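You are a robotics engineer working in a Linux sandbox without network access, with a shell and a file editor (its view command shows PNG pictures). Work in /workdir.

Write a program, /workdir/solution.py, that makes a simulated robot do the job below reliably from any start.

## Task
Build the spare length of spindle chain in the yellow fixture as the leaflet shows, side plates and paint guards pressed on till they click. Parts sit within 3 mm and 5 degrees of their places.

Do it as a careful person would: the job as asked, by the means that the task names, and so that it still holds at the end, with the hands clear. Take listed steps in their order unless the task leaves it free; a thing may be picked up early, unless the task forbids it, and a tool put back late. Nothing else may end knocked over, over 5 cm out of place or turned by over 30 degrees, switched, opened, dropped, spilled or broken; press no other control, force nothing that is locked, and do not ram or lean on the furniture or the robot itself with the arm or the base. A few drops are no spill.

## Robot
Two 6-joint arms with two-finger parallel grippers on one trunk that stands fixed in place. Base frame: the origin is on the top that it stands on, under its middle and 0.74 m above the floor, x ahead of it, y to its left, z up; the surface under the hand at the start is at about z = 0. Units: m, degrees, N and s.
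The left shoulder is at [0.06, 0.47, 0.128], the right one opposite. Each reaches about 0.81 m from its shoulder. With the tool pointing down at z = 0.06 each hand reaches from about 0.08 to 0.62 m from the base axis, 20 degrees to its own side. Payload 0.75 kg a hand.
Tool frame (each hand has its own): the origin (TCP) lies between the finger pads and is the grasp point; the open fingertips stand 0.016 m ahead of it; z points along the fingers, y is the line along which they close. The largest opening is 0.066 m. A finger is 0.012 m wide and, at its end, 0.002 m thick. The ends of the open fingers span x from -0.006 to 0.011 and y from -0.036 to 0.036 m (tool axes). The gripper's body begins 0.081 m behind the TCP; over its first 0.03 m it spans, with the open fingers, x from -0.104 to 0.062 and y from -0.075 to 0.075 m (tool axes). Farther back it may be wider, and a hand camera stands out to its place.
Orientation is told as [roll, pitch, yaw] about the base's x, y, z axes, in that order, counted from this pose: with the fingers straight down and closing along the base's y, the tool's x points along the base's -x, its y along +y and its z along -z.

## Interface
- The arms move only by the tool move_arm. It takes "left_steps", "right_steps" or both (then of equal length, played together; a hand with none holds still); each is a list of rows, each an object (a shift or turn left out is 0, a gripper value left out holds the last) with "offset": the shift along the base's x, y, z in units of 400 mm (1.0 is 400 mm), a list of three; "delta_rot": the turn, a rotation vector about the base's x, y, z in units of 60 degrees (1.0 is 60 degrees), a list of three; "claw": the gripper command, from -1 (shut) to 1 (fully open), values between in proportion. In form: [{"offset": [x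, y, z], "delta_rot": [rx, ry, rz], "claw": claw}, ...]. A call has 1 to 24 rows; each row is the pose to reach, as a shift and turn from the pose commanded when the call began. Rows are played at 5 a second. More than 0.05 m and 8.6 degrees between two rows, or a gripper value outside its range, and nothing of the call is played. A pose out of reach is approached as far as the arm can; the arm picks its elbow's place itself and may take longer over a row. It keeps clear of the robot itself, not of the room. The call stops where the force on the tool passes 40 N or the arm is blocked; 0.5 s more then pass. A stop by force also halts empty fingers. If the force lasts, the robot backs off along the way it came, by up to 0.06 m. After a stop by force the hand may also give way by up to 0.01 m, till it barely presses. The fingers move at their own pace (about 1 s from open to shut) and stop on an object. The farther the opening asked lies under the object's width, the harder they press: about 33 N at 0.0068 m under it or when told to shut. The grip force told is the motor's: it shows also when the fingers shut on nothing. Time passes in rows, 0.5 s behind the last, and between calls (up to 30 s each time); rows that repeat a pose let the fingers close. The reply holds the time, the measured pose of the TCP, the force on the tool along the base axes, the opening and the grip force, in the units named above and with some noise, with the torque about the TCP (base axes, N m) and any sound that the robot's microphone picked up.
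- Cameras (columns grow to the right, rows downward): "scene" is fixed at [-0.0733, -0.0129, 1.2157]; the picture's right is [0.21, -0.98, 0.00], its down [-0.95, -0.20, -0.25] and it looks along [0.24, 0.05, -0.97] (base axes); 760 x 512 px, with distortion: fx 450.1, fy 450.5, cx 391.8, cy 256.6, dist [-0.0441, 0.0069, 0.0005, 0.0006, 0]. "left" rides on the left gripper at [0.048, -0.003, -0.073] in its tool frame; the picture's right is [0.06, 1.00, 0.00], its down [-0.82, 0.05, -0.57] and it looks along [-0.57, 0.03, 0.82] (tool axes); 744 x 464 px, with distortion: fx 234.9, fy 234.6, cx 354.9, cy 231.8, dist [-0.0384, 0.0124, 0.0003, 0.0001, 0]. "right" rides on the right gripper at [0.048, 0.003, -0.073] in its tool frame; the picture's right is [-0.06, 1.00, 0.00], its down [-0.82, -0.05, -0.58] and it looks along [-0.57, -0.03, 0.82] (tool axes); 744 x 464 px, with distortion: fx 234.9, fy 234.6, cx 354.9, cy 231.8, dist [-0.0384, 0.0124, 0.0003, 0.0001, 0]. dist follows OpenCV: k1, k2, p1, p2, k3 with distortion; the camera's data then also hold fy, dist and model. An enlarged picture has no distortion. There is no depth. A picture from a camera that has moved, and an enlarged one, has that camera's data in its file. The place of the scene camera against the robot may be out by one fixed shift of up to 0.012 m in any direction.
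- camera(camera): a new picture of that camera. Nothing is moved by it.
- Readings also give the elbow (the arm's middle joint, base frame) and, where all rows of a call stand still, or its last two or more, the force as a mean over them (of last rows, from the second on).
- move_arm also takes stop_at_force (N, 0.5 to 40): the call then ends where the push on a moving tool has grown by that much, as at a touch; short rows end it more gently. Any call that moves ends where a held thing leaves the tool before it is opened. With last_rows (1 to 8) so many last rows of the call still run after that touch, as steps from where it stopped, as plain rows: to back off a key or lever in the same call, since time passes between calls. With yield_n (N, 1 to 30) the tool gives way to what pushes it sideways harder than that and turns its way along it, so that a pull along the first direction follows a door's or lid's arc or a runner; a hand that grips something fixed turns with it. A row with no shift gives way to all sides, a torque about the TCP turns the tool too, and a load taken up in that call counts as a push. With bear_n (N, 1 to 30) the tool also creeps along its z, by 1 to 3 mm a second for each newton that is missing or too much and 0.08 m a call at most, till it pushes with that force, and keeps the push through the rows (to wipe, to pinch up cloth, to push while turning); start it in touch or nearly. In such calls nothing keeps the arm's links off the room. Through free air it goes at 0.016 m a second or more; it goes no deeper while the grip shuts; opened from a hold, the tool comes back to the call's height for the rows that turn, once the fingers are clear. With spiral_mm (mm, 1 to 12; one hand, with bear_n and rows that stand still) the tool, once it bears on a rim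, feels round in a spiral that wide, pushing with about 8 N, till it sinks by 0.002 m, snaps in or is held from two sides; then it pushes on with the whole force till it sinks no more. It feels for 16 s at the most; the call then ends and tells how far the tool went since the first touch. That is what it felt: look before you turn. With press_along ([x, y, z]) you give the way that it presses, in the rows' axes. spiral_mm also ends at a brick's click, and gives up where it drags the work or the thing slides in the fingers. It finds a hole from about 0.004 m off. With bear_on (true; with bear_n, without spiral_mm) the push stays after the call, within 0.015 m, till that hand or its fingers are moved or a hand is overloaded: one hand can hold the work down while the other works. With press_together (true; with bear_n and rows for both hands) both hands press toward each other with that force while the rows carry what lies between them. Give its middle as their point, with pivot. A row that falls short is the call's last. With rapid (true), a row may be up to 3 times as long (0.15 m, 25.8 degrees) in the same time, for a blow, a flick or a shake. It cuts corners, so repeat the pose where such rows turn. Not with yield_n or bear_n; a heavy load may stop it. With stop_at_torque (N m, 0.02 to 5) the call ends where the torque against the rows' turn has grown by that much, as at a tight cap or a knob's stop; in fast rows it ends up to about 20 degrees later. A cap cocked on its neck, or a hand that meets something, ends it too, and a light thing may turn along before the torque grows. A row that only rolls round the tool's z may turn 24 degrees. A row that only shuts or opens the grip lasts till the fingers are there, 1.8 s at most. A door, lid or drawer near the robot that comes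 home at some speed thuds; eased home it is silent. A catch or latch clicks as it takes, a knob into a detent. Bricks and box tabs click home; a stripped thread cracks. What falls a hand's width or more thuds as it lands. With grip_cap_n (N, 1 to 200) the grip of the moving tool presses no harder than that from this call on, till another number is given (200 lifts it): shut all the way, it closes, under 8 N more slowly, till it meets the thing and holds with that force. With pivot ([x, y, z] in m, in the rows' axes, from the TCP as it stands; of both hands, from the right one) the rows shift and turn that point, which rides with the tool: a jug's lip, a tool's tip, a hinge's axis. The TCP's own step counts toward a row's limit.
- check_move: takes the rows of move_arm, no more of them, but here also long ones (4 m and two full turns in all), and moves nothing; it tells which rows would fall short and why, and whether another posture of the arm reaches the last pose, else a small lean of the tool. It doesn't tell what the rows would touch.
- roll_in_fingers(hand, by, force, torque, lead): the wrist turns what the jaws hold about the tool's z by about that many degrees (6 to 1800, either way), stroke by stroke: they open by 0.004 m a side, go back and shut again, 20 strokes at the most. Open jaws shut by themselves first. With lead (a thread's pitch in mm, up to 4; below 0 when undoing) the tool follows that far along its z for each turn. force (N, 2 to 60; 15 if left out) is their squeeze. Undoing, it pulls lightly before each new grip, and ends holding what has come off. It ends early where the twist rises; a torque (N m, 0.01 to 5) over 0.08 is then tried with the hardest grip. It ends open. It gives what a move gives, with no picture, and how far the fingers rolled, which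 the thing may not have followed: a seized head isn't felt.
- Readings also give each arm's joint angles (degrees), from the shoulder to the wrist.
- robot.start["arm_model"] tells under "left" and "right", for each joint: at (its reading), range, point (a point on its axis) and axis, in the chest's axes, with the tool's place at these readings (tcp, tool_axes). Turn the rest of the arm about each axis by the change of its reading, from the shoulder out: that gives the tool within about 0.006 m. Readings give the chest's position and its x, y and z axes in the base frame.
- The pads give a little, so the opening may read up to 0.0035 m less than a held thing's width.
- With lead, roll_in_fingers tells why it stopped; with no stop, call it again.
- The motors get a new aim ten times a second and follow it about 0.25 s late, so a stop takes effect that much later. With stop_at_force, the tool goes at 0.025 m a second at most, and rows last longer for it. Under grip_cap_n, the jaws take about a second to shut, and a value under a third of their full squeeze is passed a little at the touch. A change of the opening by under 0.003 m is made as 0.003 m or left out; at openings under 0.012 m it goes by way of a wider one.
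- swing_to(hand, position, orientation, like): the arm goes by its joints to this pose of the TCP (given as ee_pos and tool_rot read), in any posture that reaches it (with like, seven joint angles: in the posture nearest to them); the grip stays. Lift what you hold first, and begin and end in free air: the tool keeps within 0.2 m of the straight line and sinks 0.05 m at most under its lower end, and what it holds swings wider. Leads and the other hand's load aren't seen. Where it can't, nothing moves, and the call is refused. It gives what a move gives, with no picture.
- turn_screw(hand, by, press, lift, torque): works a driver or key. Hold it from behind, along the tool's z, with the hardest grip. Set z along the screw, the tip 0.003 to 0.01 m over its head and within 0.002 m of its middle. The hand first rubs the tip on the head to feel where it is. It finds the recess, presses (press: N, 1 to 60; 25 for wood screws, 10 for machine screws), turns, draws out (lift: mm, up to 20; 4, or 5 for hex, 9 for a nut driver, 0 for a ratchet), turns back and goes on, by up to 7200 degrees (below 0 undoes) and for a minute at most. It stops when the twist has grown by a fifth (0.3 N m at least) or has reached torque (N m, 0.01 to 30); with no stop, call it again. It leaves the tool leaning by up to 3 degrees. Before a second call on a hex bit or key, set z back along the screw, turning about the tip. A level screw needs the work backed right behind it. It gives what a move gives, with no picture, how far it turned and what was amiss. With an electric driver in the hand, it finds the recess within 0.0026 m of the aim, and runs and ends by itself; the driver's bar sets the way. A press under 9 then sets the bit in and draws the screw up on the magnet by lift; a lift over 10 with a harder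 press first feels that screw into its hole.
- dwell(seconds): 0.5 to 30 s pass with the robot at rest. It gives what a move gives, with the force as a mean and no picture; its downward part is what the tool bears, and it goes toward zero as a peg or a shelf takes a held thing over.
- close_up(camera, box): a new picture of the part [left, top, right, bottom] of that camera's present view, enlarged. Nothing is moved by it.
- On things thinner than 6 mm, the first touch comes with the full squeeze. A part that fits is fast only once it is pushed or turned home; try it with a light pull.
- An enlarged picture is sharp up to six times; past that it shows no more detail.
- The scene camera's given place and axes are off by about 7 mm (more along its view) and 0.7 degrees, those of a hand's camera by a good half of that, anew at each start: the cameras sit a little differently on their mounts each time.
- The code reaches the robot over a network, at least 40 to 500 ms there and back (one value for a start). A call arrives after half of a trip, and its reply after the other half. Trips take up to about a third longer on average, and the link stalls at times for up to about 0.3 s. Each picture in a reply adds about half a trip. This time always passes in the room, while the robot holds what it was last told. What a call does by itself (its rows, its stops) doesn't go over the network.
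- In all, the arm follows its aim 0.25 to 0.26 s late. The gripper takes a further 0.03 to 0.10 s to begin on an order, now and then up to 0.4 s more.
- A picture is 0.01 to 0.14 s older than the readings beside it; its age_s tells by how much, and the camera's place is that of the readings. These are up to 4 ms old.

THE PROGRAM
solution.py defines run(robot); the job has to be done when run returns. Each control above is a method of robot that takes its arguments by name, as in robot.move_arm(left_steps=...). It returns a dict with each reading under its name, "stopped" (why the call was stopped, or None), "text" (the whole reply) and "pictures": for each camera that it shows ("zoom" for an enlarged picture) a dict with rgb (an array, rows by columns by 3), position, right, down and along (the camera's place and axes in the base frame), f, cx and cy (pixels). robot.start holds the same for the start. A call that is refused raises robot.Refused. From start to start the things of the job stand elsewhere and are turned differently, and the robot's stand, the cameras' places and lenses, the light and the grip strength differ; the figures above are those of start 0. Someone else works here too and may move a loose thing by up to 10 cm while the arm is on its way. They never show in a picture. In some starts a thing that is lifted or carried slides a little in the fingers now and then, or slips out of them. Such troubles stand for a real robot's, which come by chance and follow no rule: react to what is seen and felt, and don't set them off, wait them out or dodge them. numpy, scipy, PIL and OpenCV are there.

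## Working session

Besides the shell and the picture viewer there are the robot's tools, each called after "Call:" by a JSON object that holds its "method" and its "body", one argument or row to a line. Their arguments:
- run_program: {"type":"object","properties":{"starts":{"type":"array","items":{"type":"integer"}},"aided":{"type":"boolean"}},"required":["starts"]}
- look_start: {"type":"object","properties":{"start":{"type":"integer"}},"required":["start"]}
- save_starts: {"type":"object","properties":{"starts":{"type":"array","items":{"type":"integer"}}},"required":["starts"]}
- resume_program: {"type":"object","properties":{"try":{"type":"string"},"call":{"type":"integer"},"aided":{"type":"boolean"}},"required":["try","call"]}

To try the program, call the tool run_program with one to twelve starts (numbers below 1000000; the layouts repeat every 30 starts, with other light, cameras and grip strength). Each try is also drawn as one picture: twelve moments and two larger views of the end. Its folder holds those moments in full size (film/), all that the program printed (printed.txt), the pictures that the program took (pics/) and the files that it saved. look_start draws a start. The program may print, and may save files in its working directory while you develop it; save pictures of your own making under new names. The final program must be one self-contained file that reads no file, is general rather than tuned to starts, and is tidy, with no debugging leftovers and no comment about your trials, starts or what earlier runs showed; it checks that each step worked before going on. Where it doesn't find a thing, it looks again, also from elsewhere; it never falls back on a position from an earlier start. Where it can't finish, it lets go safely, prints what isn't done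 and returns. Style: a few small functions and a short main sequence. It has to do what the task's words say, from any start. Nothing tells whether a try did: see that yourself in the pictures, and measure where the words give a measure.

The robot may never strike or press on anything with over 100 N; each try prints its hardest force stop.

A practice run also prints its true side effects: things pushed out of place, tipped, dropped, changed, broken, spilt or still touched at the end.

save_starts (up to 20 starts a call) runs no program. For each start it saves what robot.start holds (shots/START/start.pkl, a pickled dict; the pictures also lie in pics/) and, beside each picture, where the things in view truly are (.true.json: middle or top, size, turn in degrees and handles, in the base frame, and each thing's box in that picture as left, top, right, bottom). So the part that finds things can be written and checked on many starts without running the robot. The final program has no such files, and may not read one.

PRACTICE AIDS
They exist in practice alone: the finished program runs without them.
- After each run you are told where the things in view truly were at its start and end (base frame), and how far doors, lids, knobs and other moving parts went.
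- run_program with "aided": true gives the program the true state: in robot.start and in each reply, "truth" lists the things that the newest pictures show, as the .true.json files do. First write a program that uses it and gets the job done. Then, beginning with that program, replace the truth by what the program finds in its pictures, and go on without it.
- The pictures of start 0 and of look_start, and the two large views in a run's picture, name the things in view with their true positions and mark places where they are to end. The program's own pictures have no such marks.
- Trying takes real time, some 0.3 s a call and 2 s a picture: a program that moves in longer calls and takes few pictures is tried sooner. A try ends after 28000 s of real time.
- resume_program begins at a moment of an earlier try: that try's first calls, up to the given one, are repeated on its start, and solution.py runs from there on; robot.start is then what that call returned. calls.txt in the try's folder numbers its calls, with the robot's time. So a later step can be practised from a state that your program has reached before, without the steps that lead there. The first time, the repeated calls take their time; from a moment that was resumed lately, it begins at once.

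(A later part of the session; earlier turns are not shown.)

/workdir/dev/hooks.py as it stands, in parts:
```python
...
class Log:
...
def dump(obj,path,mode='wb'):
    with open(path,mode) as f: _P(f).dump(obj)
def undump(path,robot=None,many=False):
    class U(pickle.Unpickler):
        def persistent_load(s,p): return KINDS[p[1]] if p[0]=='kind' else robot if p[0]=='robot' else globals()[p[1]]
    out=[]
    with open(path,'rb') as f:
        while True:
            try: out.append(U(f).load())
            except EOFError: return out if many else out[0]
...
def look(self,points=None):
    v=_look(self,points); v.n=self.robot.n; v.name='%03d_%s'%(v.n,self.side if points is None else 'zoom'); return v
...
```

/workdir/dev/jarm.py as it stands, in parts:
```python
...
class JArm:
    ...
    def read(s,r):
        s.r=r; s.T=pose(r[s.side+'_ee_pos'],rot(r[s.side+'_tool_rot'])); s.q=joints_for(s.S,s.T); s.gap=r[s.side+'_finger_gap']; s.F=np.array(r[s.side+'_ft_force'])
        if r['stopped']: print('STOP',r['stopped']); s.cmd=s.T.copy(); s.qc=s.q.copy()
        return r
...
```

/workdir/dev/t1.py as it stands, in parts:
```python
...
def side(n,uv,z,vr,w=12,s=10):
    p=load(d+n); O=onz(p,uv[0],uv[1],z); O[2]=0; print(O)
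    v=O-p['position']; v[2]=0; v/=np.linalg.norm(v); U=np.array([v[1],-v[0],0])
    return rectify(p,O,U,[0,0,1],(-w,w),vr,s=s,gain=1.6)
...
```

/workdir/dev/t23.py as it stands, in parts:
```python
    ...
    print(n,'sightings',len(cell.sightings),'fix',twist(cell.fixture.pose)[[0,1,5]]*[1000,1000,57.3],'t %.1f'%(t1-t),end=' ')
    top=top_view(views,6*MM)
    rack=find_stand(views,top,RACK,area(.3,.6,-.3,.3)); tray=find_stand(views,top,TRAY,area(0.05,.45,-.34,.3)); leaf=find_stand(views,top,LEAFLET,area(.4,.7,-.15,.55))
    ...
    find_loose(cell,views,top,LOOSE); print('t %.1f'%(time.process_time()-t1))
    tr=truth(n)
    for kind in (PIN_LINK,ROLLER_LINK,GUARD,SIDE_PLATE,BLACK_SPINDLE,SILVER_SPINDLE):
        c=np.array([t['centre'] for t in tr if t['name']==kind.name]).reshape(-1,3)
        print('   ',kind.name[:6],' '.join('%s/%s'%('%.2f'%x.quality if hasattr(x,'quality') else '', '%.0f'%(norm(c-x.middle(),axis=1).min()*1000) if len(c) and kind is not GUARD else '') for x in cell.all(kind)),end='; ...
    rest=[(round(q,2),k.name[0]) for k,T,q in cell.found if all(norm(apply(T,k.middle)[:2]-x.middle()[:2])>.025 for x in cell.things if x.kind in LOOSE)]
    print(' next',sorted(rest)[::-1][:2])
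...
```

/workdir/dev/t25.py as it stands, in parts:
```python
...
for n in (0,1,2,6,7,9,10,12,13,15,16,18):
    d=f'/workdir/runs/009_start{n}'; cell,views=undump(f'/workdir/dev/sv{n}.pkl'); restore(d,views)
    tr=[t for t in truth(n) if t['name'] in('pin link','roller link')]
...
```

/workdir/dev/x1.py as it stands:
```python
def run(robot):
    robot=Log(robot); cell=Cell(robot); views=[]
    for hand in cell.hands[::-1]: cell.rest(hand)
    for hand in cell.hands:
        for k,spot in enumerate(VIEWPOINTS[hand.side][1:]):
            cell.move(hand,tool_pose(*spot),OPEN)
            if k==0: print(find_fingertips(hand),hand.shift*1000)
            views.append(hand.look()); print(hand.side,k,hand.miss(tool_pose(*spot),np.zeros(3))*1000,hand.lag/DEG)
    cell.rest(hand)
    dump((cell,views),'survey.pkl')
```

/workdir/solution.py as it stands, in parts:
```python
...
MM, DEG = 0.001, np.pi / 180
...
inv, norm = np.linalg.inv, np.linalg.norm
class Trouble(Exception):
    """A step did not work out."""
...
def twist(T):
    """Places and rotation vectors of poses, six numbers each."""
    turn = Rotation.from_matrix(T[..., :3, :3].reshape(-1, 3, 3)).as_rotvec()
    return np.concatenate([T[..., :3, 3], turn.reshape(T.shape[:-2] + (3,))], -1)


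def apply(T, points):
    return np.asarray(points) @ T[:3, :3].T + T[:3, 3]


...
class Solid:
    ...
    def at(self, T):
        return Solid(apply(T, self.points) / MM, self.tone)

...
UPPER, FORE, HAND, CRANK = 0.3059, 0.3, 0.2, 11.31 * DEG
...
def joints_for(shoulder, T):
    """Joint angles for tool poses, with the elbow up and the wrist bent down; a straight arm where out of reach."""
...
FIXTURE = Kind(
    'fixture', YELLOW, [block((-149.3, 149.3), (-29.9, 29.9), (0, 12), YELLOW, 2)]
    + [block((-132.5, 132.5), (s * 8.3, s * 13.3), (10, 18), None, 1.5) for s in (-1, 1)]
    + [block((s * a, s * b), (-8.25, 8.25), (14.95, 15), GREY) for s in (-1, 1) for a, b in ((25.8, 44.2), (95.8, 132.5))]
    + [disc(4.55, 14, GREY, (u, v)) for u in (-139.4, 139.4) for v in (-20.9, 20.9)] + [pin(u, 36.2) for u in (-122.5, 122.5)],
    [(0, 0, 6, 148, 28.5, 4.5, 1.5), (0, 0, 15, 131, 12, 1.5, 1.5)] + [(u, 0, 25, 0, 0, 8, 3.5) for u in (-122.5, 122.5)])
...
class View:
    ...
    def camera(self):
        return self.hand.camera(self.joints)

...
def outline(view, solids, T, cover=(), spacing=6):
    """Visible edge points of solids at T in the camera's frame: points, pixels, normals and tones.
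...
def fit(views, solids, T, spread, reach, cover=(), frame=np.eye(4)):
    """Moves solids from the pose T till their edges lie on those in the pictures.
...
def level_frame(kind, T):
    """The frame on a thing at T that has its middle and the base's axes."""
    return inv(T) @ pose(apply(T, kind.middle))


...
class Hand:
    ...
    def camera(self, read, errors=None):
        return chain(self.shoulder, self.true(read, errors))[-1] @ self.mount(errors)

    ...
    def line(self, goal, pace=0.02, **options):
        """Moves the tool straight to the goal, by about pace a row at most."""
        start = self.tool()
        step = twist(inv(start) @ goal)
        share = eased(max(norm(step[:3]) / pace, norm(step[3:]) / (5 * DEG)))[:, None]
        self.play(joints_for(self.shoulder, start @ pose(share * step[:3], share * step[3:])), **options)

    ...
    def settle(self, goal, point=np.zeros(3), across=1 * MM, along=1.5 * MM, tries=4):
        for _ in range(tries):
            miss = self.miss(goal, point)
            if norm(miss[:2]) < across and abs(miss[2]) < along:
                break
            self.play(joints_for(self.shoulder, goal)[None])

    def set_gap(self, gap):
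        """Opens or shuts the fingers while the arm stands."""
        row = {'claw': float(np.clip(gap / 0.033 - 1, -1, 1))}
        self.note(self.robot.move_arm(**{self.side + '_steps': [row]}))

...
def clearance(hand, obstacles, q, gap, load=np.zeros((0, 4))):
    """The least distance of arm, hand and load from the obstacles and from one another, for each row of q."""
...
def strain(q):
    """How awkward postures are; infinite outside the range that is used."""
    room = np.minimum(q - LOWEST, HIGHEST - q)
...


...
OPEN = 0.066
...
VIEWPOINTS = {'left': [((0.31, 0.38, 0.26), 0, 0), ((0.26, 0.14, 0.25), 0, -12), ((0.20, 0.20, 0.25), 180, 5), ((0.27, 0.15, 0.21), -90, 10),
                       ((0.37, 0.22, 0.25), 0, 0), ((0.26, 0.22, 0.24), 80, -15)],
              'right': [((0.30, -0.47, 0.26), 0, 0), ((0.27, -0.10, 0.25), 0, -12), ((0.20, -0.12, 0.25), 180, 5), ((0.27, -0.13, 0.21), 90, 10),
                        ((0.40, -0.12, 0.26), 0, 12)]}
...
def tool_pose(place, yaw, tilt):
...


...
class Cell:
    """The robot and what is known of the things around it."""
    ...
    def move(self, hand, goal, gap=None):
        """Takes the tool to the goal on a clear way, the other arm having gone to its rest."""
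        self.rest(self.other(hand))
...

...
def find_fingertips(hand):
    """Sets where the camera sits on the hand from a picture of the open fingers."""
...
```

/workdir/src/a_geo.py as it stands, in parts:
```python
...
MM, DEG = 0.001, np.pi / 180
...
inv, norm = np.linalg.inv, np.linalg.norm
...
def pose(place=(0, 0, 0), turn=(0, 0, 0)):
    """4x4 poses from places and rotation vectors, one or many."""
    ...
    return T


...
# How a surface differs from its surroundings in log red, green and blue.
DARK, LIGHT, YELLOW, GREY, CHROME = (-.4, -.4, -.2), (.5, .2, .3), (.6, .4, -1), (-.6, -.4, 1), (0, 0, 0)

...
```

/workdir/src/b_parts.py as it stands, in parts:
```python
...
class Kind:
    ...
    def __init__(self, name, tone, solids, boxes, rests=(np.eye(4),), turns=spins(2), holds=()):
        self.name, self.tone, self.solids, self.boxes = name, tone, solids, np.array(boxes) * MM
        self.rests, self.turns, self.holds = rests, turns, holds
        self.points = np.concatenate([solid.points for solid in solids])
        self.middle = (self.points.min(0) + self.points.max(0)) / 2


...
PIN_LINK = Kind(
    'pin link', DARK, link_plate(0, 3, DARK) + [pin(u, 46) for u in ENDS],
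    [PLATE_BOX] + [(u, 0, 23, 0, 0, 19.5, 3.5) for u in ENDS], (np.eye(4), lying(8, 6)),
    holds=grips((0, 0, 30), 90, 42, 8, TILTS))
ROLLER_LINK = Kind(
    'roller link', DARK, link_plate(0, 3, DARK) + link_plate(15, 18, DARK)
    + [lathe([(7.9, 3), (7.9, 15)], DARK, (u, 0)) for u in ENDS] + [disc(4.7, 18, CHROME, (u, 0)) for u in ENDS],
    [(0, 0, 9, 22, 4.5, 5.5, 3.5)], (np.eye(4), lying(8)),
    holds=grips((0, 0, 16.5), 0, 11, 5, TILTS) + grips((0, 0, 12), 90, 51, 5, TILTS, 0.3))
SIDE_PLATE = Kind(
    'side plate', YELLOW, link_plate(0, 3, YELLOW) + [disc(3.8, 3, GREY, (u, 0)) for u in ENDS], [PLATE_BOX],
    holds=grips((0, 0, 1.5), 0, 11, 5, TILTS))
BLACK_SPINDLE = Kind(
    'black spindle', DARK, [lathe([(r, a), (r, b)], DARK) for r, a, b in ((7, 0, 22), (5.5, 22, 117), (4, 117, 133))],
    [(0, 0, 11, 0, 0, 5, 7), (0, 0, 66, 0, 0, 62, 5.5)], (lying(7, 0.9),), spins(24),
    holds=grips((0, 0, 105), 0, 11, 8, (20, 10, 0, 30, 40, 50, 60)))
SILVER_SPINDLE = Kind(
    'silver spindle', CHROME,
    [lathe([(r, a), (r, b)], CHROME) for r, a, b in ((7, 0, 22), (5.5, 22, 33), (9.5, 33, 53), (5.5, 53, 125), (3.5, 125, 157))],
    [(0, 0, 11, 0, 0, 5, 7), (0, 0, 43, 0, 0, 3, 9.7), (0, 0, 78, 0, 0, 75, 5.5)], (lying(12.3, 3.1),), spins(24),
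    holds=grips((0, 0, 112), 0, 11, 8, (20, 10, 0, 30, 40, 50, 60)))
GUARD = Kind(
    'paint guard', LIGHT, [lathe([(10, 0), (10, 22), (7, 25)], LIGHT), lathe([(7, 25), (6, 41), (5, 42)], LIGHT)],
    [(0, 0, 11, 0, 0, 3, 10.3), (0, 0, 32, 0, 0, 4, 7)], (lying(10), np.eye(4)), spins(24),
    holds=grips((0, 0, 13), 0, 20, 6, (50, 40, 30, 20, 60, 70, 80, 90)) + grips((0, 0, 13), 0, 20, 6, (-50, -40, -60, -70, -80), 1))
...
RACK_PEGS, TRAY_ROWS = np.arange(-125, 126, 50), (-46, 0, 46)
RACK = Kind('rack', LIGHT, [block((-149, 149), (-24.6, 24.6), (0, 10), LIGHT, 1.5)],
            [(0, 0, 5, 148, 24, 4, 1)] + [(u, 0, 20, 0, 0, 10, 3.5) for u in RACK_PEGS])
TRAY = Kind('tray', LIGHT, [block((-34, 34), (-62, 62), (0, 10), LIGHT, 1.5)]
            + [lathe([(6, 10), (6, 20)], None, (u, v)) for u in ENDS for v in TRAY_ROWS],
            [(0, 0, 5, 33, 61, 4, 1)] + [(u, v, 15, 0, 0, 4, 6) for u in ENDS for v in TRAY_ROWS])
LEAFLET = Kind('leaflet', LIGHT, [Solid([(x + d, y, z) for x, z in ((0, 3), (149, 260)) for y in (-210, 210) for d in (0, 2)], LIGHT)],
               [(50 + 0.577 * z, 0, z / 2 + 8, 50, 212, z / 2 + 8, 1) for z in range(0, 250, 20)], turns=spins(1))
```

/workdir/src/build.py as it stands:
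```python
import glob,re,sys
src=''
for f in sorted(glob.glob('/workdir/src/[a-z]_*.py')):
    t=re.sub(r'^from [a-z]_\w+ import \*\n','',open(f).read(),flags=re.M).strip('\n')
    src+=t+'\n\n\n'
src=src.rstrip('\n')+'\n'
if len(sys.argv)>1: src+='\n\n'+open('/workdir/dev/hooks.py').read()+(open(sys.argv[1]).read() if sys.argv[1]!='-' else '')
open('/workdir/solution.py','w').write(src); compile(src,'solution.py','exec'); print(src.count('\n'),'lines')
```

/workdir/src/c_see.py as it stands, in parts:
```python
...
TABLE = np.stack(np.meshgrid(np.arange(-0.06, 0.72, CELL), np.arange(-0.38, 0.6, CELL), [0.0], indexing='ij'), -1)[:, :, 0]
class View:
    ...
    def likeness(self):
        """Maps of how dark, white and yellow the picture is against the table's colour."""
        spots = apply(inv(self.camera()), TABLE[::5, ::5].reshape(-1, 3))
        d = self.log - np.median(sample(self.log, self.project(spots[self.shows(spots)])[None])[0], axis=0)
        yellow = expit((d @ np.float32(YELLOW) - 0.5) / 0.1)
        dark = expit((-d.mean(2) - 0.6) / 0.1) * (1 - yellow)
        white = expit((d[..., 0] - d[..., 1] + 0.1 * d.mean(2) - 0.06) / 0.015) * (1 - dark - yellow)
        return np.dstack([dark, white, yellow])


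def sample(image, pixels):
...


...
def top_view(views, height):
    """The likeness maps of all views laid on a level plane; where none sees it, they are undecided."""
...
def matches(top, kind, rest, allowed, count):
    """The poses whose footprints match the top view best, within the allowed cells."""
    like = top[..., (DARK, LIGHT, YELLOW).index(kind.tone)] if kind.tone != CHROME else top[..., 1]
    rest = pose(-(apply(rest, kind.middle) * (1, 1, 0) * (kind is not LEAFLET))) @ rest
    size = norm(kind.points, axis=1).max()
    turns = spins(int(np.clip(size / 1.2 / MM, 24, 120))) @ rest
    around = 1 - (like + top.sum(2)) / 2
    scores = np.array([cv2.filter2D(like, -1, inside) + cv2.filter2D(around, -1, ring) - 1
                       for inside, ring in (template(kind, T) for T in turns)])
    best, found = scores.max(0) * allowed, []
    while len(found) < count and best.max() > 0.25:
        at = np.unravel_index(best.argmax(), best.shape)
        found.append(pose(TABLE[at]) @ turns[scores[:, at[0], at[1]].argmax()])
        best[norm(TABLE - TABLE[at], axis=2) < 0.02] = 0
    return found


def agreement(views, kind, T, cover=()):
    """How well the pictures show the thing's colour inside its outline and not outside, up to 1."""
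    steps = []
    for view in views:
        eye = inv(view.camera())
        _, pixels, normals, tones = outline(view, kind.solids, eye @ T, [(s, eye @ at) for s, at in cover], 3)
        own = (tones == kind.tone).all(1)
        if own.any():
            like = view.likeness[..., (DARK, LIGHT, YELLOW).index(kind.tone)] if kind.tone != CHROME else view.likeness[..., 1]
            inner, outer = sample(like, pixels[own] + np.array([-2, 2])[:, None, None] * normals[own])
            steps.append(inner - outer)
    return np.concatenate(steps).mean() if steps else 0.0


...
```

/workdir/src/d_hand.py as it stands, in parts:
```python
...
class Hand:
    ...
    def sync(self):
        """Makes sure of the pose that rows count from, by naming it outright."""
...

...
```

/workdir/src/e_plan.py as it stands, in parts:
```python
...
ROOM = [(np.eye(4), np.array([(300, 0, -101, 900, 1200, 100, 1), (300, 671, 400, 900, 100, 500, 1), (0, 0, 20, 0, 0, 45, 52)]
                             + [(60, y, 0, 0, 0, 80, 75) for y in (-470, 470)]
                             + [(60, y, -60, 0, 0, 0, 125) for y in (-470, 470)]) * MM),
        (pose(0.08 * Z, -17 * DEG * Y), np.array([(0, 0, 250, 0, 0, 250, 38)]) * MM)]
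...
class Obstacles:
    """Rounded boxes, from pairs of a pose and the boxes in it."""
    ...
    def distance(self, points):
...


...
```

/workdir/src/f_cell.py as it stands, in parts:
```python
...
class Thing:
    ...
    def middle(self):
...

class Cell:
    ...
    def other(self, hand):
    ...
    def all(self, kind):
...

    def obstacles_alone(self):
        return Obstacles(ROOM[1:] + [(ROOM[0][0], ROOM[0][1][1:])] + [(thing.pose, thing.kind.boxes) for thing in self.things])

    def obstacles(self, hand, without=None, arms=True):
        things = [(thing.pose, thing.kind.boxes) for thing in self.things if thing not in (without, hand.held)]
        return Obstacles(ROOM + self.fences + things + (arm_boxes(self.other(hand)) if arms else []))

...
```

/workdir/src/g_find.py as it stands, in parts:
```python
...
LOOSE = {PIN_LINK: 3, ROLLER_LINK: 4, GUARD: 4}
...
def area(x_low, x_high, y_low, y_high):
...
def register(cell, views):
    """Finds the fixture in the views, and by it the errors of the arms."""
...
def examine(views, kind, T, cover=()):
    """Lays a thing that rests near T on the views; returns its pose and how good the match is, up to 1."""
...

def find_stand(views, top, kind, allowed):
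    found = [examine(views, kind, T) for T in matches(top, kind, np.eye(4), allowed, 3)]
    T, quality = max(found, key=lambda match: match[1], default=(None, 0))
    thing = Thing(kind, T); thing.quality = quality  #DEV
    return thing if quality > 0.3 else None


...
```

View /workdir/pics/m.png

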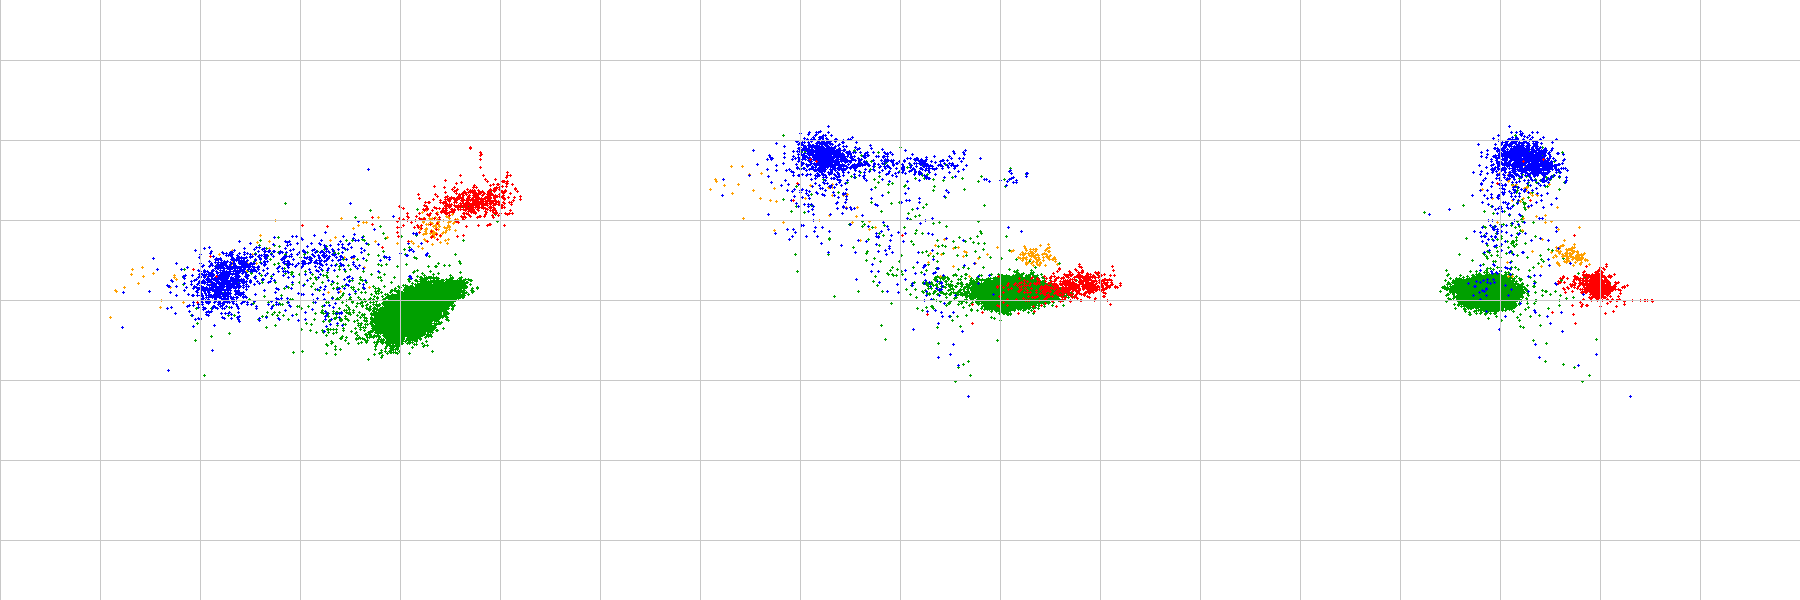

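```bash
cd /workdir && python3 - <<'E'
import re
def sub(f,a,b):
    s=open(f).read(); assert s.count(a)==1,(f,a,s.count(a)); open(f,'w').write(s.replace(a,b))
open('dev/ed.py','w').write('''def sub(f,a,b):
    f='/workdir/src/'+f; s=open(f).read(); assert s.count(a)==1,(f,a,s.count(a)); open(f,'w').write(s.replace(a,b))
''')
sub('src/a_geo.py','(-.4, -.4, -.2), (.5, .2, .3)','(-.3, -1.8, 1.2), (1.5, -.8, .2)')
sub('src/c_see.py','''        dark = expit((-d.mean(2) - 0.6) / 0.1) * (1 - yellow)
        white = expit((d[..., 0] - d[..., 1] + 0.1 * d.mean(2) - 0.06) / 0.015) * (1 - dark - yellow)''','''        dark = expit(np.maximum((d[..., 2] - d[..., 1] - 0.1) / 0.015, (-d.mean(2) - 0.8) / 0.1)) * (1 - yellow)
        white = expit((d[..., 0] - d[..., 1] - 0.05) / 0.012) * (1 - dark - yellow)''')
sub('src/c_see.py','''    like = top[..., (DARK, LIGHT, YELLOW).index(kind.tone)] if kind.tone != CHROME else top[..., 1]
    rest =''','''    like = top @ np.float32(kind.shades)
    rest =''')
sub('src/c_see.py','''            like = view.likeness[..., (DARK, LIGHT, YELLOW).index(kind.tone)] if kind.tone != CHROME else view.likeness[..., 1]
            inner, outer = sample(like, pixels[own] + np.array([-2, 2])[:, None, None] * normals[own])
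''','''            inner, outer = sample(view.likeness, pixels[own] + np.array([-2, 2])[:, None, None] * normals[own]) @ kind.shades
''')
sub('src/b_parts.py','''        self.rests, self.turns, self.holds = rests, turns, holds
''','''        self.rests, self.turns, self.holds = rests, turns, holds
        self.shades = {DARK: (1, 0, 0), YELLOW: (0, 0, 1)}.get(tone, (0, 1, name in ('tray', 'leaflet')))
''')
s=open('src/g_find.py').read()
i=s.index('def find_stand'); 
s=s[:i]+'''def free_cells(cell, margin):
    """The cells of the table that are ours and on which nothing known stands."""
    ground = ROOM + cell.fences + [(thing.pose, thing.kind.boxes) for thing in cell.things]
    free = Obstacles(ground).distance(TABLE[::2, ::2] + 12 * MM * Z) > margin
    return free.repeat(2, 0).repeat(2, 1)[:len(TABLE), :TABLE.shape[1]] & (TABLE[..., 1] > cell.border - 0.02)


def find_border(cell, top):
    """Fences off what lies beyond the yellow line to the right."""
    yellow = top[..., 2].mean(0) * (TABLE[0, :, 1] < -0.15)
    cell.border = TABLE[0, yellow.argmax(), 1] if yellow.max() > 0.25 else TABLE[0, 0, 1]
    cell.fences = [(pose(cell.border * Y), np.array([(450, -125, 0, 270, 100, 25, 1), (450, -150, 0, 270, 100, 95, 1), (620, -150, 0, 120, 100, 260, 1)]) * MM)]


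def find_stand(cell, views, top, kind, allowed):
    found = [examine(views, kind, T) for T in matches(top, kind, np.eye(4), allowed & free_cells(cell, 0.005), 3)]
    T, quality = max(found, key=lambda match: match[1], default=(None, 0))
    if quality > 0.4:
        cell.things.append(Thing(kind, T))
        cell.things[-1].quality = quality  #DEV
        cell.things += stock(views, kind, T)


def stock(views, kind, T):
    """The side plates on the tray or the spindles in the rack."""
    if kind is TRAY:
        return [Thing(SIDE_PLATE, T @ pose((0, v * MM, 20 * MM))) for v in TRAY_ROWS]
    slots = [T @ pose((u * MM, 0, 10 * MM)) for u in RACK_PEGS if kind is RACK]
    slots.sort(key=lambda slot: -agreement(views, BLACK_SPINDLE, slot))
    return [Thing(BLACK_SPINDLE if k < 4 else SILVER_SPINDLE, slot) for k, slot in enumerate(slots)]


def find_loose(cell, views, top, kinds):
    """Adds things of these kinds that lie on the table, the best matches first, till their number is full."""
    allowed, cover = free_cells(cell, 4 * MM), cell.cover()
    found = [(kind, *examine(views, kind, T, cover)) for kind in kinds for T in matches(top, kind, kind.rests[0], allowed, 9)]
    cell.found = found  #DEV
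    for kind, T, quality in sorted(found, key=lambda match: -match[2]):
        thing = Thing(kind, T)
        thing.quality = quality  #DEV
        if (quality > 0.45 and len(cell.all(kind)) < LOOSE[kind]
                and all(norm(thing.middle()[:2] - other.middle()[:2]) > 0.025 for other in cell.things if other.kind in LOOSE)):
            cell.things.append(thing)


def take_stock(cell, views):
    top = top_view(views, 6 * MM)
    find_border(cell, top)
    cell.things = [cell.fixture]
    for kind, allowed in ((RACK, area(0.25, 0.7, -1, 1)), (TRAY, area(0, 0.5, -1, 1)), (LEAFLET, area(0.4, 0.7, -0.2, 0.55))):
        find_stand(cell, views, top, kind, allowed)
    find_loose(cell, views, top, LOOSE)
    return top
'''
open('src/g_find.py','w').write(s)
s=open('src/f_cell.py').read()
i=s.index('    def obstacles_alone'); j=s.index('    def obstacles(self')
s=s[:i]+'''    def cover(self):
        """The tall things, which may hide others."""
        return [(thing.kind.solids, thing.pose) for thing in self.things if thing.kind in (BLACK_SPINDLE, SILVER_SPINDLE)]

'''+s[j:]
open('src/f_cell.py','w').write(s)
s=open('dev/t23.py').read()
i=s.index("    top=top_view"); j=s.index("    tr=truth")
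s=s[:i]+"""    top=take_stock(cell,views); print('stands',['%.2f'%x.quality for k in (RACK,TRAY,LEAFLET) for x in cell.all(k)],'border %.3f'%cell.border,'t %.1f'%(time.process_time()-t1))
"""+s[j:]
s=s.replace("(round(q,2),k.name[0])","('%.2f'%q+k.name[:2])").replace("(PIN_LINK,ROLLER_LINK,GUARD,SIDE_PLATE,BLACK_SPINDLE,SILVER_SPINDLE)","(PIN_LINK,ROLLER_LINK,GUARD)")
open('dev/t23.py','w').write(s)
E
python3 src/build.py dev/x1.py && rm -f pics/m.png && python3 dev/t23.py 0 1 2 6 7 9 10 12 13 15 16 18
```

```text
932 lines
0 sightings 8 fix [257.44  87.25  88.64] t 5.9 stands ['0.65', '0.65', '0.47'] border -0.200 t 14.0
    pin li 0.70/3 0.68/3 0.58/6;    roller 0.74/6 0.71/7 0.70/5 0.58/11;    paint  0.82/ 0.77/ 0.64/ 0.61/; next ['0.39pa']
1 sightings 7 fix [259.46  92.43  90.44] t 5.6 stands ['0.56', '0.67', '0.57'] border -0.196 t 13.8
    pin li 0.72/1 0.62/3 0.62/2;    roller 0.73/1 0.64/1 0.55/2 0.53/1;    paint  0.80/ 0.78/ 0.71/ 0.70/; next ['0.36pa']
2 sightings 7 fix [255.69  -8.6   88.88] t 5.0 stands ['0.58', '0.62', '0.65'] border -0.296 t 14.5
    pin li 0.66/4 0.66/2 0.65/1;    roller 0.74/4 0.72/4 0.71/5 0.65/1;    paint  0.79/ 0.73/ 0.58/ 0.57/; next ['0.19pi']
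6 sightings 8 fix [251.57  91.46  89.76] t 6.0 stands ['0.58', '0.57', '0.71'] border -0.196 t 13.6
    pin li 0.72/5 0.71/6 0.59/7;    roller 0.80/5 0.78/7 0.75/5 0.72/5;    paint  0.70/ 0.58/ 0.57/ 0.56/; next []
7 sightings 8 fix [257.47 -14.55  90.04] t 5.4 stands ['0.66', '0.56', '0.57'] border -0.302 t 13.6
    pin li 0.72/5 0.70/4 0.70/5;    roller 0.75/5 0.72/5 0.70/6 0.69/4;    paint  0.87/ 0.82/ 0.81/ 0.77/; next ['0.30ro']
9 sightings 8 fix [253.7   88.86  89.73] t 5.2 stands ['0.66', '0.57', '0.75'] border -0.198 t 13.0
    pin li 0.68/4 0.67/4 0.57/3;    roller 0.75/3 0.69/5 0.66/4 0.65/5;    paint  0.82/ 0.79/ 0.77/ 0.71/; next ['0.14pa', '0.04pa']
10 sightings 8 fix [260.6  -11.28  90.63] t 5.2 stands ['0.66', '0.51', '0.57'] border -0.300 t 13.3
    pin li 0.73/5 0.71/1 0.70/4;    roller 0.75/3 0.74/2 0.73/3 0.69/3;    paint  0.81/ 0.79/ 0.74/ 0.70/; next ['0.33ro', '0.14pa']
12 sightings 8 fix [254.01  -4.91  89.87] t 5.2 stands ['0.63', '0.61', '0.55'] border -0.292 t 13.0
    pin li 0.72/6 0.69/6 0.69/6;    roller 0.74/5 0.73/6 0.71/8 0.70/6;    paint  0.82/ 0.78/ 0.77/ 0.62/; next []
13 sightings 8 fix [252.34 -11.65  89.83] t 5.3 stands ['0.63', '0.65', '0.59'] border -0.304 t 12.8
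    pin li 0.68/6 0.67/7;    roller 0.77/7 0.74/6 0.73/6 0.71/6;    paint  0.88/ 0.82/ 0.81/ 0.74/; next ['0.18ro']
15 sightings 8 fix [246.71  -9.99  90.  ] t 5.4 stands ['0.64', '0.57', '0.61'] border -0.296 t 13.1
    pin li 0.69/11 0.63/12;    roller 0.76/11 0.71/11 0.71/11 0.70/12;    paint  0.77/ 0.75/ 0.72/ 0.72/; next ['0.29ro', '0.22pi']
16 sightings 8 fix [258.82  -9.79  88.72] t 5.1 stands ['0.59', '0.51', '0.66'] border -0.298 t 14.2
    pin li 0.70/5 0.69/3 0.68/186;    roller 0.71/5 0.69/5 0.67/6 0.62/4;    paint  0.81/ 0.81/ 0.76/ 0.49/; next ['0.28pa']
18 sightings 8 fix [252.03 -10.04  89.53] t 6.1 stands ['0.65', '0.58', '0.46'] border -0.298 t 15.2
    pin li 0.70/3 0.67/6 0.64/3;    roller 0.73/5 0.69/3 0.69/4 0.57/4;    paint  0.73/ 0.70/ 0.69/ 0.67/; next ['0.20ro', '0.16pi']
```

```bash
cd /workdir && cat > src/h_take.py <<'E'
from g_find import *
# ---------------------------------------------------------------- taking a part

HOVER = 0.045


def raised(T, height):
    return pose(np.multiply.outer(height, Z)) @ T


def effort(cell, hand, tools, gap, thing, rise):
    """How awkward and how tight it is to come down to each of the tool poses; infinite where it can't be done."""
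    stack = raised(tools, np.array([0, 0.012, 0.03, rise])[:, None])
    q = joints_for(hand.shoulder, stack)
    stretch = norm(stack[..., :3, 3] - HAND * stack[..., :3, 2] - hand.shoulder, axis=-1)
    cost = np.where(stretch < 0.595, strain(q), np.inf).max(0)
    obstacles = cell.obstacles(hand, thing, arms=False)
    for k in np.flatnonzero(cost < np.inf):
        room = clearance(hand, obstacles, q[:, k], gap).min()
        cost[k] += 3 * np.exp(-room / (3 * MM)) if room > 0.5 * MM else np.inf
    return cost


def easiest(cell, hand, thing, T, hold, gap, rise):
    """The least effort of a hold on a thing at T, and the pose of the thing (of those that look alike) that gives it."""
    options = T @ thing.kind.turns
    options = options[abs((options @ hold)[:, 2, 1]) < 0.14]
    cost = effort(cell, hand, options @ hold, gap, thing, rise) if len(options) else [np.inf]
    return np.min(cost), options[np.argmin(cost)] if len(options) else T


class Plan:
    """Which hand takes a thing how, and in which of its look-alike poses it goes to the goal."""

    def __init__(self, cell, thing, goal, hand, hold, width, cost):
        self.thing, self.hand, self.hold, self.width = thing, hand, hold, width
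        self.opening = min(width + 14 * MM, OPEN)
        taking, self.start = easiest(cell, hand, thing, thing.pose, hold, self.opening, HOVER)
        setting, self.goal = easiest(cell, hand, thing, goal, hold, width + 8 * MM, 0.06) if taking < np.inf else (np.inf, goal)
        self.cost = cost + taking + setting


def best_plan(cell, things, goal):
    best = None
    for hold, width, cost in sorted(things[0].kind.holds, key=lambda hold: hold[2]):
        for thing in things:
            for hand in cell.hands:
                if best is None or cost < best.cost:
                    plan = Plan(cell, thing, goal, hand, hold, width, cost)
                    best = plan if best is None or plan.cost < best.cost else best
    return best


def around(kind, T, margin):
    return np.concatenate([apply(T, kind.points) + d * margin for d in (X, -X, Y, -Y)])


def take(cell, plan):
    """Looks at the thing from above and from close by, grips it and lifts it."""
    hand, thing, kind = plan.hand, plan.thing, plan.thing.kind
    thing.pose = plan.start
    cell.move(hand, raised(thing.pose @ plan.hold, HOVER), plan.opening)
    for height, reach in ((0.012, (12, 6, 3, 1.5)), (0, (4, 2, 1))):
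        view = hand.look(around(kind, thing.pose, reach[0] * MM))
        T, score, _ = fit([view], kind.solids, thing.pose, np.array([5 * MM, 5 * MM, 2 * MM, 0.01, 0.01, 0.1]), np.array(reach) * MM,
                          frame=level_frame(kind, thing.pose))
        note('take', kind.name, score, view=view, items=[(kind, T)], step=six(inv(thing.pose) @ T))  #DEV
        if score < 0.3:
            raise Trouble(f'a {kind.name} is not where it was')
        thing.pose = T
        hand.line(raised(T @ plan.hold, height), 0.012)
    hand.settle(T @ plan.hold)
    note('at grasp', miss=six(inv(T @ plan.hold) @ hand.tool()))  #DEV
    hand.set_gap(0)
    note('gripped', hand.gap * 1000, miss=six(inv(T @ plan.hold) @ hand.tool()))  #DEV
    if not plan.width - 4.5 * MM < hand.gap < plan.width + 2 * MM:
        raise Trouble(f'the fingers missed a {kind.name}')
    hand.held, hand.in_hand = thing, inv(hand.tool()) @ T
    hand.in_hand[1, 3] -= apply(hand.in_hand, plan.hold[:3, 3])[1]
    hand.line(raised(hand.tool(), HOVER), 0.012)
E
cat > src/i_set.py <<'E'
from h_take import *
# ---------------------------------------------------------------- setting a part in

# The leaflet's steps: the kind, its places along the fixture, the height of its foot and how far it slides down, in mm.
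LEAFLET_STEPS = [(PIN_LINK, (0, -70, 70), 12, 6), (ROLLER_LINK, (-35, 35, -105, 105), 15, 43), (SIDE_PLATE, (0, -70, 70), 33, 25),
                 (SILVER_SPINDLE, (-52.5, 52.5), 36, 22), (BLACK_SPINDLE, (-17.5, 17.5, -87.5, 87.5), 36, 22),
                 (GUARD, (-17.5, 17.5, -87.5, 87.5), 153, 16)]
IN_FINGERS = np.array([2 * MM, 1 * MM, 2 * MM, 0.03, 0.06, 0.03])


def built(cell):
    """The solids of the fixture and of all that sits in it, in the fixture's frame."""
    return FIXTURE.solids + [solid.at(thing.seat) for thing in cell.things if thing.seat is not None for solid in thing.kind.solids]


def measure(cell, hand, fixture, seat, reach):
    """Sets the pose of the held part in the fingers and returns the fixture's, both from one picture."""
    kind, tool, solids = hand.held.kind, hand.tool(), built(cell)
    part = tool @ hand.in_hand
    view = hand.look(np.r_[around(kind, part, 6 * MM), apply(fixture @ seat, np.array([(-50, -32, 0), (50, 32, 0), (-50, 32, 0), (50, -32, 0)]) * MM)])
    part, held, _ = fit([view], kind.solids, part, IN_FINGERS, reach, frame=inv(hand.in_hand))
    seen, score, _ = fit([view], solids, fixture, [2 * MM] * 3 + [0.01] * 3, reach, [(kind.solids, part)], seat)
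    note('measure', held, score, view=view, items=[(kind, part), (solids, seen)], part=six(inv(tool) @ part @ inv(hand.in_hand)), fix=six(inv(fixture @ seat) @ seen @ seat), off=six(inv(seen @ seat) @ part))  #DEV
    hand.in_hand = inv(tool) @ part
    return seen
E
python3 - <<'E'
s=open('/workdir/dev/hooks.py').read()
s+='''def six(T): return twist(T)/([MM]*3+[DEG]*3)
def fmt(a):
    if isinstance(a,np.ndarray): return '['+' '.join('%.1f'%x for x in a.ravel())+']'
    return '%.2f'%a if isinstance(a,(float,np.floating)) else str(a)
ROBOT=[None]
def note(*a,view=None,items=None,**k):
    r=ROBOT[0]
    with open('notes.txt','a') as f: print(r.n,'%.0fs'%r.t,*map(fmt,a),*[f'{x}={fmt(y)}' for x,y in k.items()],file=f)
    if view is not None:
        im=np.clip(np.exp(view.log)-12,0,255); im=(255*(im/255)**.7).astype(np.uint8); eye=inv(view.camera())
        items=[(getattr(s,'solids',s),T) for s,T in items]
        for n,(solids,T) in enumerate(items):
            for p in outline(view,solids,eye@T,[(s,eye@t) for s,t in items[:n]],7)[1]:
                cv2.circle(im,tuple(np.round(p*16).astype(int)),14,[(255,0,0),(0,0,255),(255,0,255)][n%3],-1,cv2.LINE_AA,4)
        cv2.imwrite('o%04d.jpg'%view.n,im[...,::-1]); dump((view,[(s if len(s)<12 else None,T) for s,T in items]),'views.pkl','ab')
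def start(robot):
    robot=ROBOT[0]=Log(robot); return robot
def survey_dev(robot):
    cell=Cell(robot); views=[]
    for hand in cell.hands[::-1]: cell.rest(hand)
    for hand in cell.hands:
        for k,spot in enumerate(VIEWPOINTS[hand.side][1:]+VIEWPOINTS[hand.side][:hand.side=='left']):
            cell.move(hand,tool_pose(*spot),OPEN)
            if k==0: note('tips',find_fingertips(hand),hand.shift*1000)
            views.append(hand.look())
    register(cell,views); take_stock(cell,views); dump((cell,views),'survey.pkl')
    note('stock',[len(cell.all(k)) for k in LOOSE]); return cell
'''
open('/workdir/dev/hooks.py','w').write(s)
E
cat > dev/t26.py <<'E'
import sys; sys.path[:0]=['/workdir','/workdir/dev']
from u import *
from solution import *
for n in map(int,sys.argv[1:]):
    cell,views=undump(f'/workdir/dev/sv{n}.pkl'); t=time.process_time(); print(n,end=': ')
    for kind,us,z,entry in LEAFLET_STEPS:
        for u in us:
            seat=pose((u*MM,0,z*MM)); free=[x for x in cell.all(kind) if x.seat is None]
            if not free: continue
            p=best_plan(cell,free,cell.fixture.pose@seat)
            k=[h[0] is p.hold for h in kind.holds].index(True)
            print('%s%d:%.1f'%(p.hand.side[0],k,p.cost) if p.cost<np.inf else 'X%s'%(p.thing.middle()[:2]*100).round(),end=' ')
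            p.thing.seat=seat; p.thing.pose=cell.fixture.pose@seat
        print('|',end=' ')
    print('%.0fs'%(time.process_time()-t))
E
python3 src/build.py dev/x1.py && python3 dev/t26.py 0 1 2 6 7 9 10 12 13 15 16 18
```

```text
1066 lines
0: l0:0.1 l0:0.2 l1:0.3 | l0:0.3 l0:0.3 l0:0.4 X[53. -3.] | r1:1.2 r0:0.9 l3:1.7 | r0:0.1 r4:0.8 | l0:0.1 l1:0.5 r0:0.1 l0:0.1 | l4:1.9 r7:4.1 X[18.  7.] X[ 39. -20.] | 1s
1: l0:0.1 l0:0.2 l2:0.3 | l0:0.3 l0:0.3 l0:0.4 l0:0.4 | r1:1.3 r0:0.9 l3:1.6 | r0:0.1 l0:0.2 | l0:0.1 l1:0.4 r0:0.1 l0:0.1 | l4:1.7 l10:2.6 l6:2.2 X[32.  7.] | 1s
2: l0:0.1 l4:0.8 l0:0.1 | r0:0.3 l0:0.3 l3:1.0 l0:0.4 | r0:0.9 r0:0.8 r1:1.2 | r0:0.0 r0:0.1 | l3:0.2 r1:0.3 r0:0.0 l3:0.3 | r4:1.9 l6:2.7 X[33. -5.] X[ 21. -12.] | 1s
6: l0:0.1 l2:0.3 l6:1.7 | l0:0.3 l0:0.3 l0:0.4 l4:1.0 | r1:1.2 r0:0.9 X[ 37. -15.] | r0:0.1 r4:0.8 | l0:0.1 l1:0.5 r0:0.1 l0:0.1 | r0:1.6 l0:1.7 l11:3.8 X[55. -4.] | 1s
7: l0:0.1 r0:0.4 r6:2.2 | l0:0.5 l0:0.3 r2:0.6 l0:0.4 | r0:0.9 r0:0.8 r1:1.2 | r0:0.0 r0:0.1 | l0:0.2 r1:0.3 r0:0.0 l3:0.3 | l4:1.5 l4:1.6 r0:1.6 l4:1.7 | 2s
9: l0:0.1 l0:0.2 l8:2.0 | l0:0.3 l0:0.3 l4:1.0 l4:0.9 | r1:1.2 r0:0.9 l4:1.8 | r0:0.1 r4:0.8 | l0:0.1 l1:0.4 r0:0.1 l0:0.1 | l4:1.7 l8:2.6 l7:3.0 X[6. 7.] | 1s
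10: r0:0.1 l4:0.8 l0:0.2 | r0:0.4 l0:0.3 r0:0.4 l0:0.3 | r0:0.9 r0:0.8 r1:1.6 | r0:0.0 r0:0.1 | l0:0.2 r1:0.3 r0:0.0 l3:0.2 | r4:1.6 r5:2.7 r11:3.1 X[ 30. -15.] | 1s
12: l0:0.1 l2:0.5 l0:0.5 | l0:0.4 l0:0.3 r2:0.5 l0:0.3 | r0:0.9 r0:0.9 r1:1.3 | r0:0.0 r0:0.1 | l0:0.2 r1:0.3 r0:0.0 l3:0.2 | r7:4.5 X[ 55. -13.] X[21. -6.] X[11. -0.] | 1s
13: r0:0.1 l3:0.8 | l0:0.5 l0:0.3 r2:0.7 l1:0.6 | r0:0.9 r0:0.8 r1:1.4 | r0:0.0 r0:0.1 | l3:0.3 r1:0.3 r0:0.0 l4:0.6 | r4:1.8 r0:2.2 r0:1.8 l11:2.8 | 1s
15: r0:0.1 l3:0.8 | l0:0.4 l0:0.3 l3:1.0 l0:0.3 | r0:0.9 r0:0.9 r0:1.1 | r0:0.0 r0:0.1 | l0:0.2 r1:0.3 r0:0.0 l3:0.2 | l4:1.7 r0:2.1 r4:1.7 l7:2.8 | 1s
16: r0:0.1 r1:0.3 l0:0.1 | r0:0.3 l0:0.3 l3:1.0 l0:0.5 | r0:0.8 r0:0.8 r1:1.2 | r0:0.0 r0:0.1 | l0:0.2 r1:0.3 r0:0.0 l3:0.3 | l4:1.5 r4:2.0 r6:3.5 l7:3.4 | 1s
18: r0:0.1 l4:0.8 l2:0.5 | r0:0.4 l0:0.3 l3:1.0 l1:0.5 | r0:0.9 r0:0.9 r0:1.2 | r0:0.0 r0:0.1 | l3:0.3 r1:0.3 r0:0.0 l4:0.6 | l4:1.2 r0:2.0 r4:1.7 l11:2.6 | 1s
```

```bash
cd /workdir && cat > dev/x2.py <<'E'
def set_in(cell,plan,seat,entry):
    hand,kind=plan.hand,plan.thing.kind
    fixture=cell.fixture.pose
    seat=inv(fixture)@plan.goal
    def goal(h): return raised(fixture@seat,h)@inv(hand.in_hand)
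    def off(): return six(inv(fixture@seat)@hand.tool()@hand.in_hand)
    def foot(): return hand.in_hand[:3,3]
    cell.move(hand,goal(max(entry+.012,.045)))
    fixture=measure(cell,hand,fixture,seat,np.array([6,3,1.5])*MM)
    hand.line(goal(entry+.004),.008)
    fixture=measure(cell,hand,fixture,seat,np.array([2.5,1.5,1])*MM)
    hand.settle(goal(entry+.002),foot(),.5*MM,1.5*MM); note('above',off=off())
    hand.line(goal(entry-.005),.003,free=False); note('entered',off=off(),F=np.array(hand.reply[hand.side+'_ft_force']))
    hand.line(goal(-.003),.006,free=False); note('down',off=off(),F=np.array(hand.reply[hand.side+'_ft_force']),sound=hand.reply.get('sound'))
    fixture=measure(cell,hand,fixture,seat,np.array([2.5,1.5,1])*MM)
    if kind in (SIDE_PLATE,GUARD):
        for F in (10,18,26):
            hand.note(hand.robot.move_arm(**{hand.side+'_steps':[{}]*10},bear_n=F,press_along=[0,0,-1])); note('bear',F,off=off(),txt=hand.reply['text'][-300:].replace('\n','|'))
        hand.sync()
    hand.set_gap(plan.width+8*MM); hand.held=None; note('open',off=off())
    hand.line(raised(hand.tool(),.06),.012)
    plan.thing.seat=seat; 
    view=hand.look(around(kind,fixture@seat,.03)); plan.thing.seat=None; solids=built(cell)
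    fixture,score,_=fit([view],solids,fixture,[2*MM]*3+[.01]*3,np.array([4,2,1])*MM,[(kind.solids,fixture@seat)],seat)
    T,sc,_=fit([view],kind.solids,fixture@seat,[2*MM]*3+[.05]*3,np.array([4,2,1])*MM,[(solids,fixture)])
    note('placed',score,sc,view=view,items=[(kind,T),(solids,fixture)],off=six(inv(fixture@seat)@T))
    plan.thing.seat=seat; plan.thing.pose=cell.fixture.pose@seat
def run(robot):
    robot=start(robot); cell=survey_dev(robot)
    try:
      for kind,us,z,entry in LEAFLET_STEPS:
        for u in us:
            dump(cell,'cell%d.pkl'%robot.n)
            seat=pose((u*MM,0,z*MM)); free=[x for x in cell.all(kind) if x.seat is None]
            p=best_plan(cell,free,cell.fixture.pose@seat); note('PLAN',kind.name,u,p.hand.side,[h[0] is p.hold for h in kind.holds].index(True),p.cost)
            if p.cost==np.inf: continue
            take(cell,p); set_in(cell,p,seat,entry*MM)
        if kind is ROLLER_LINK: break
    except Trouble as e: print(e)
E
python3 src/build.py dev/x2.py
```

```text
1095 lines
```

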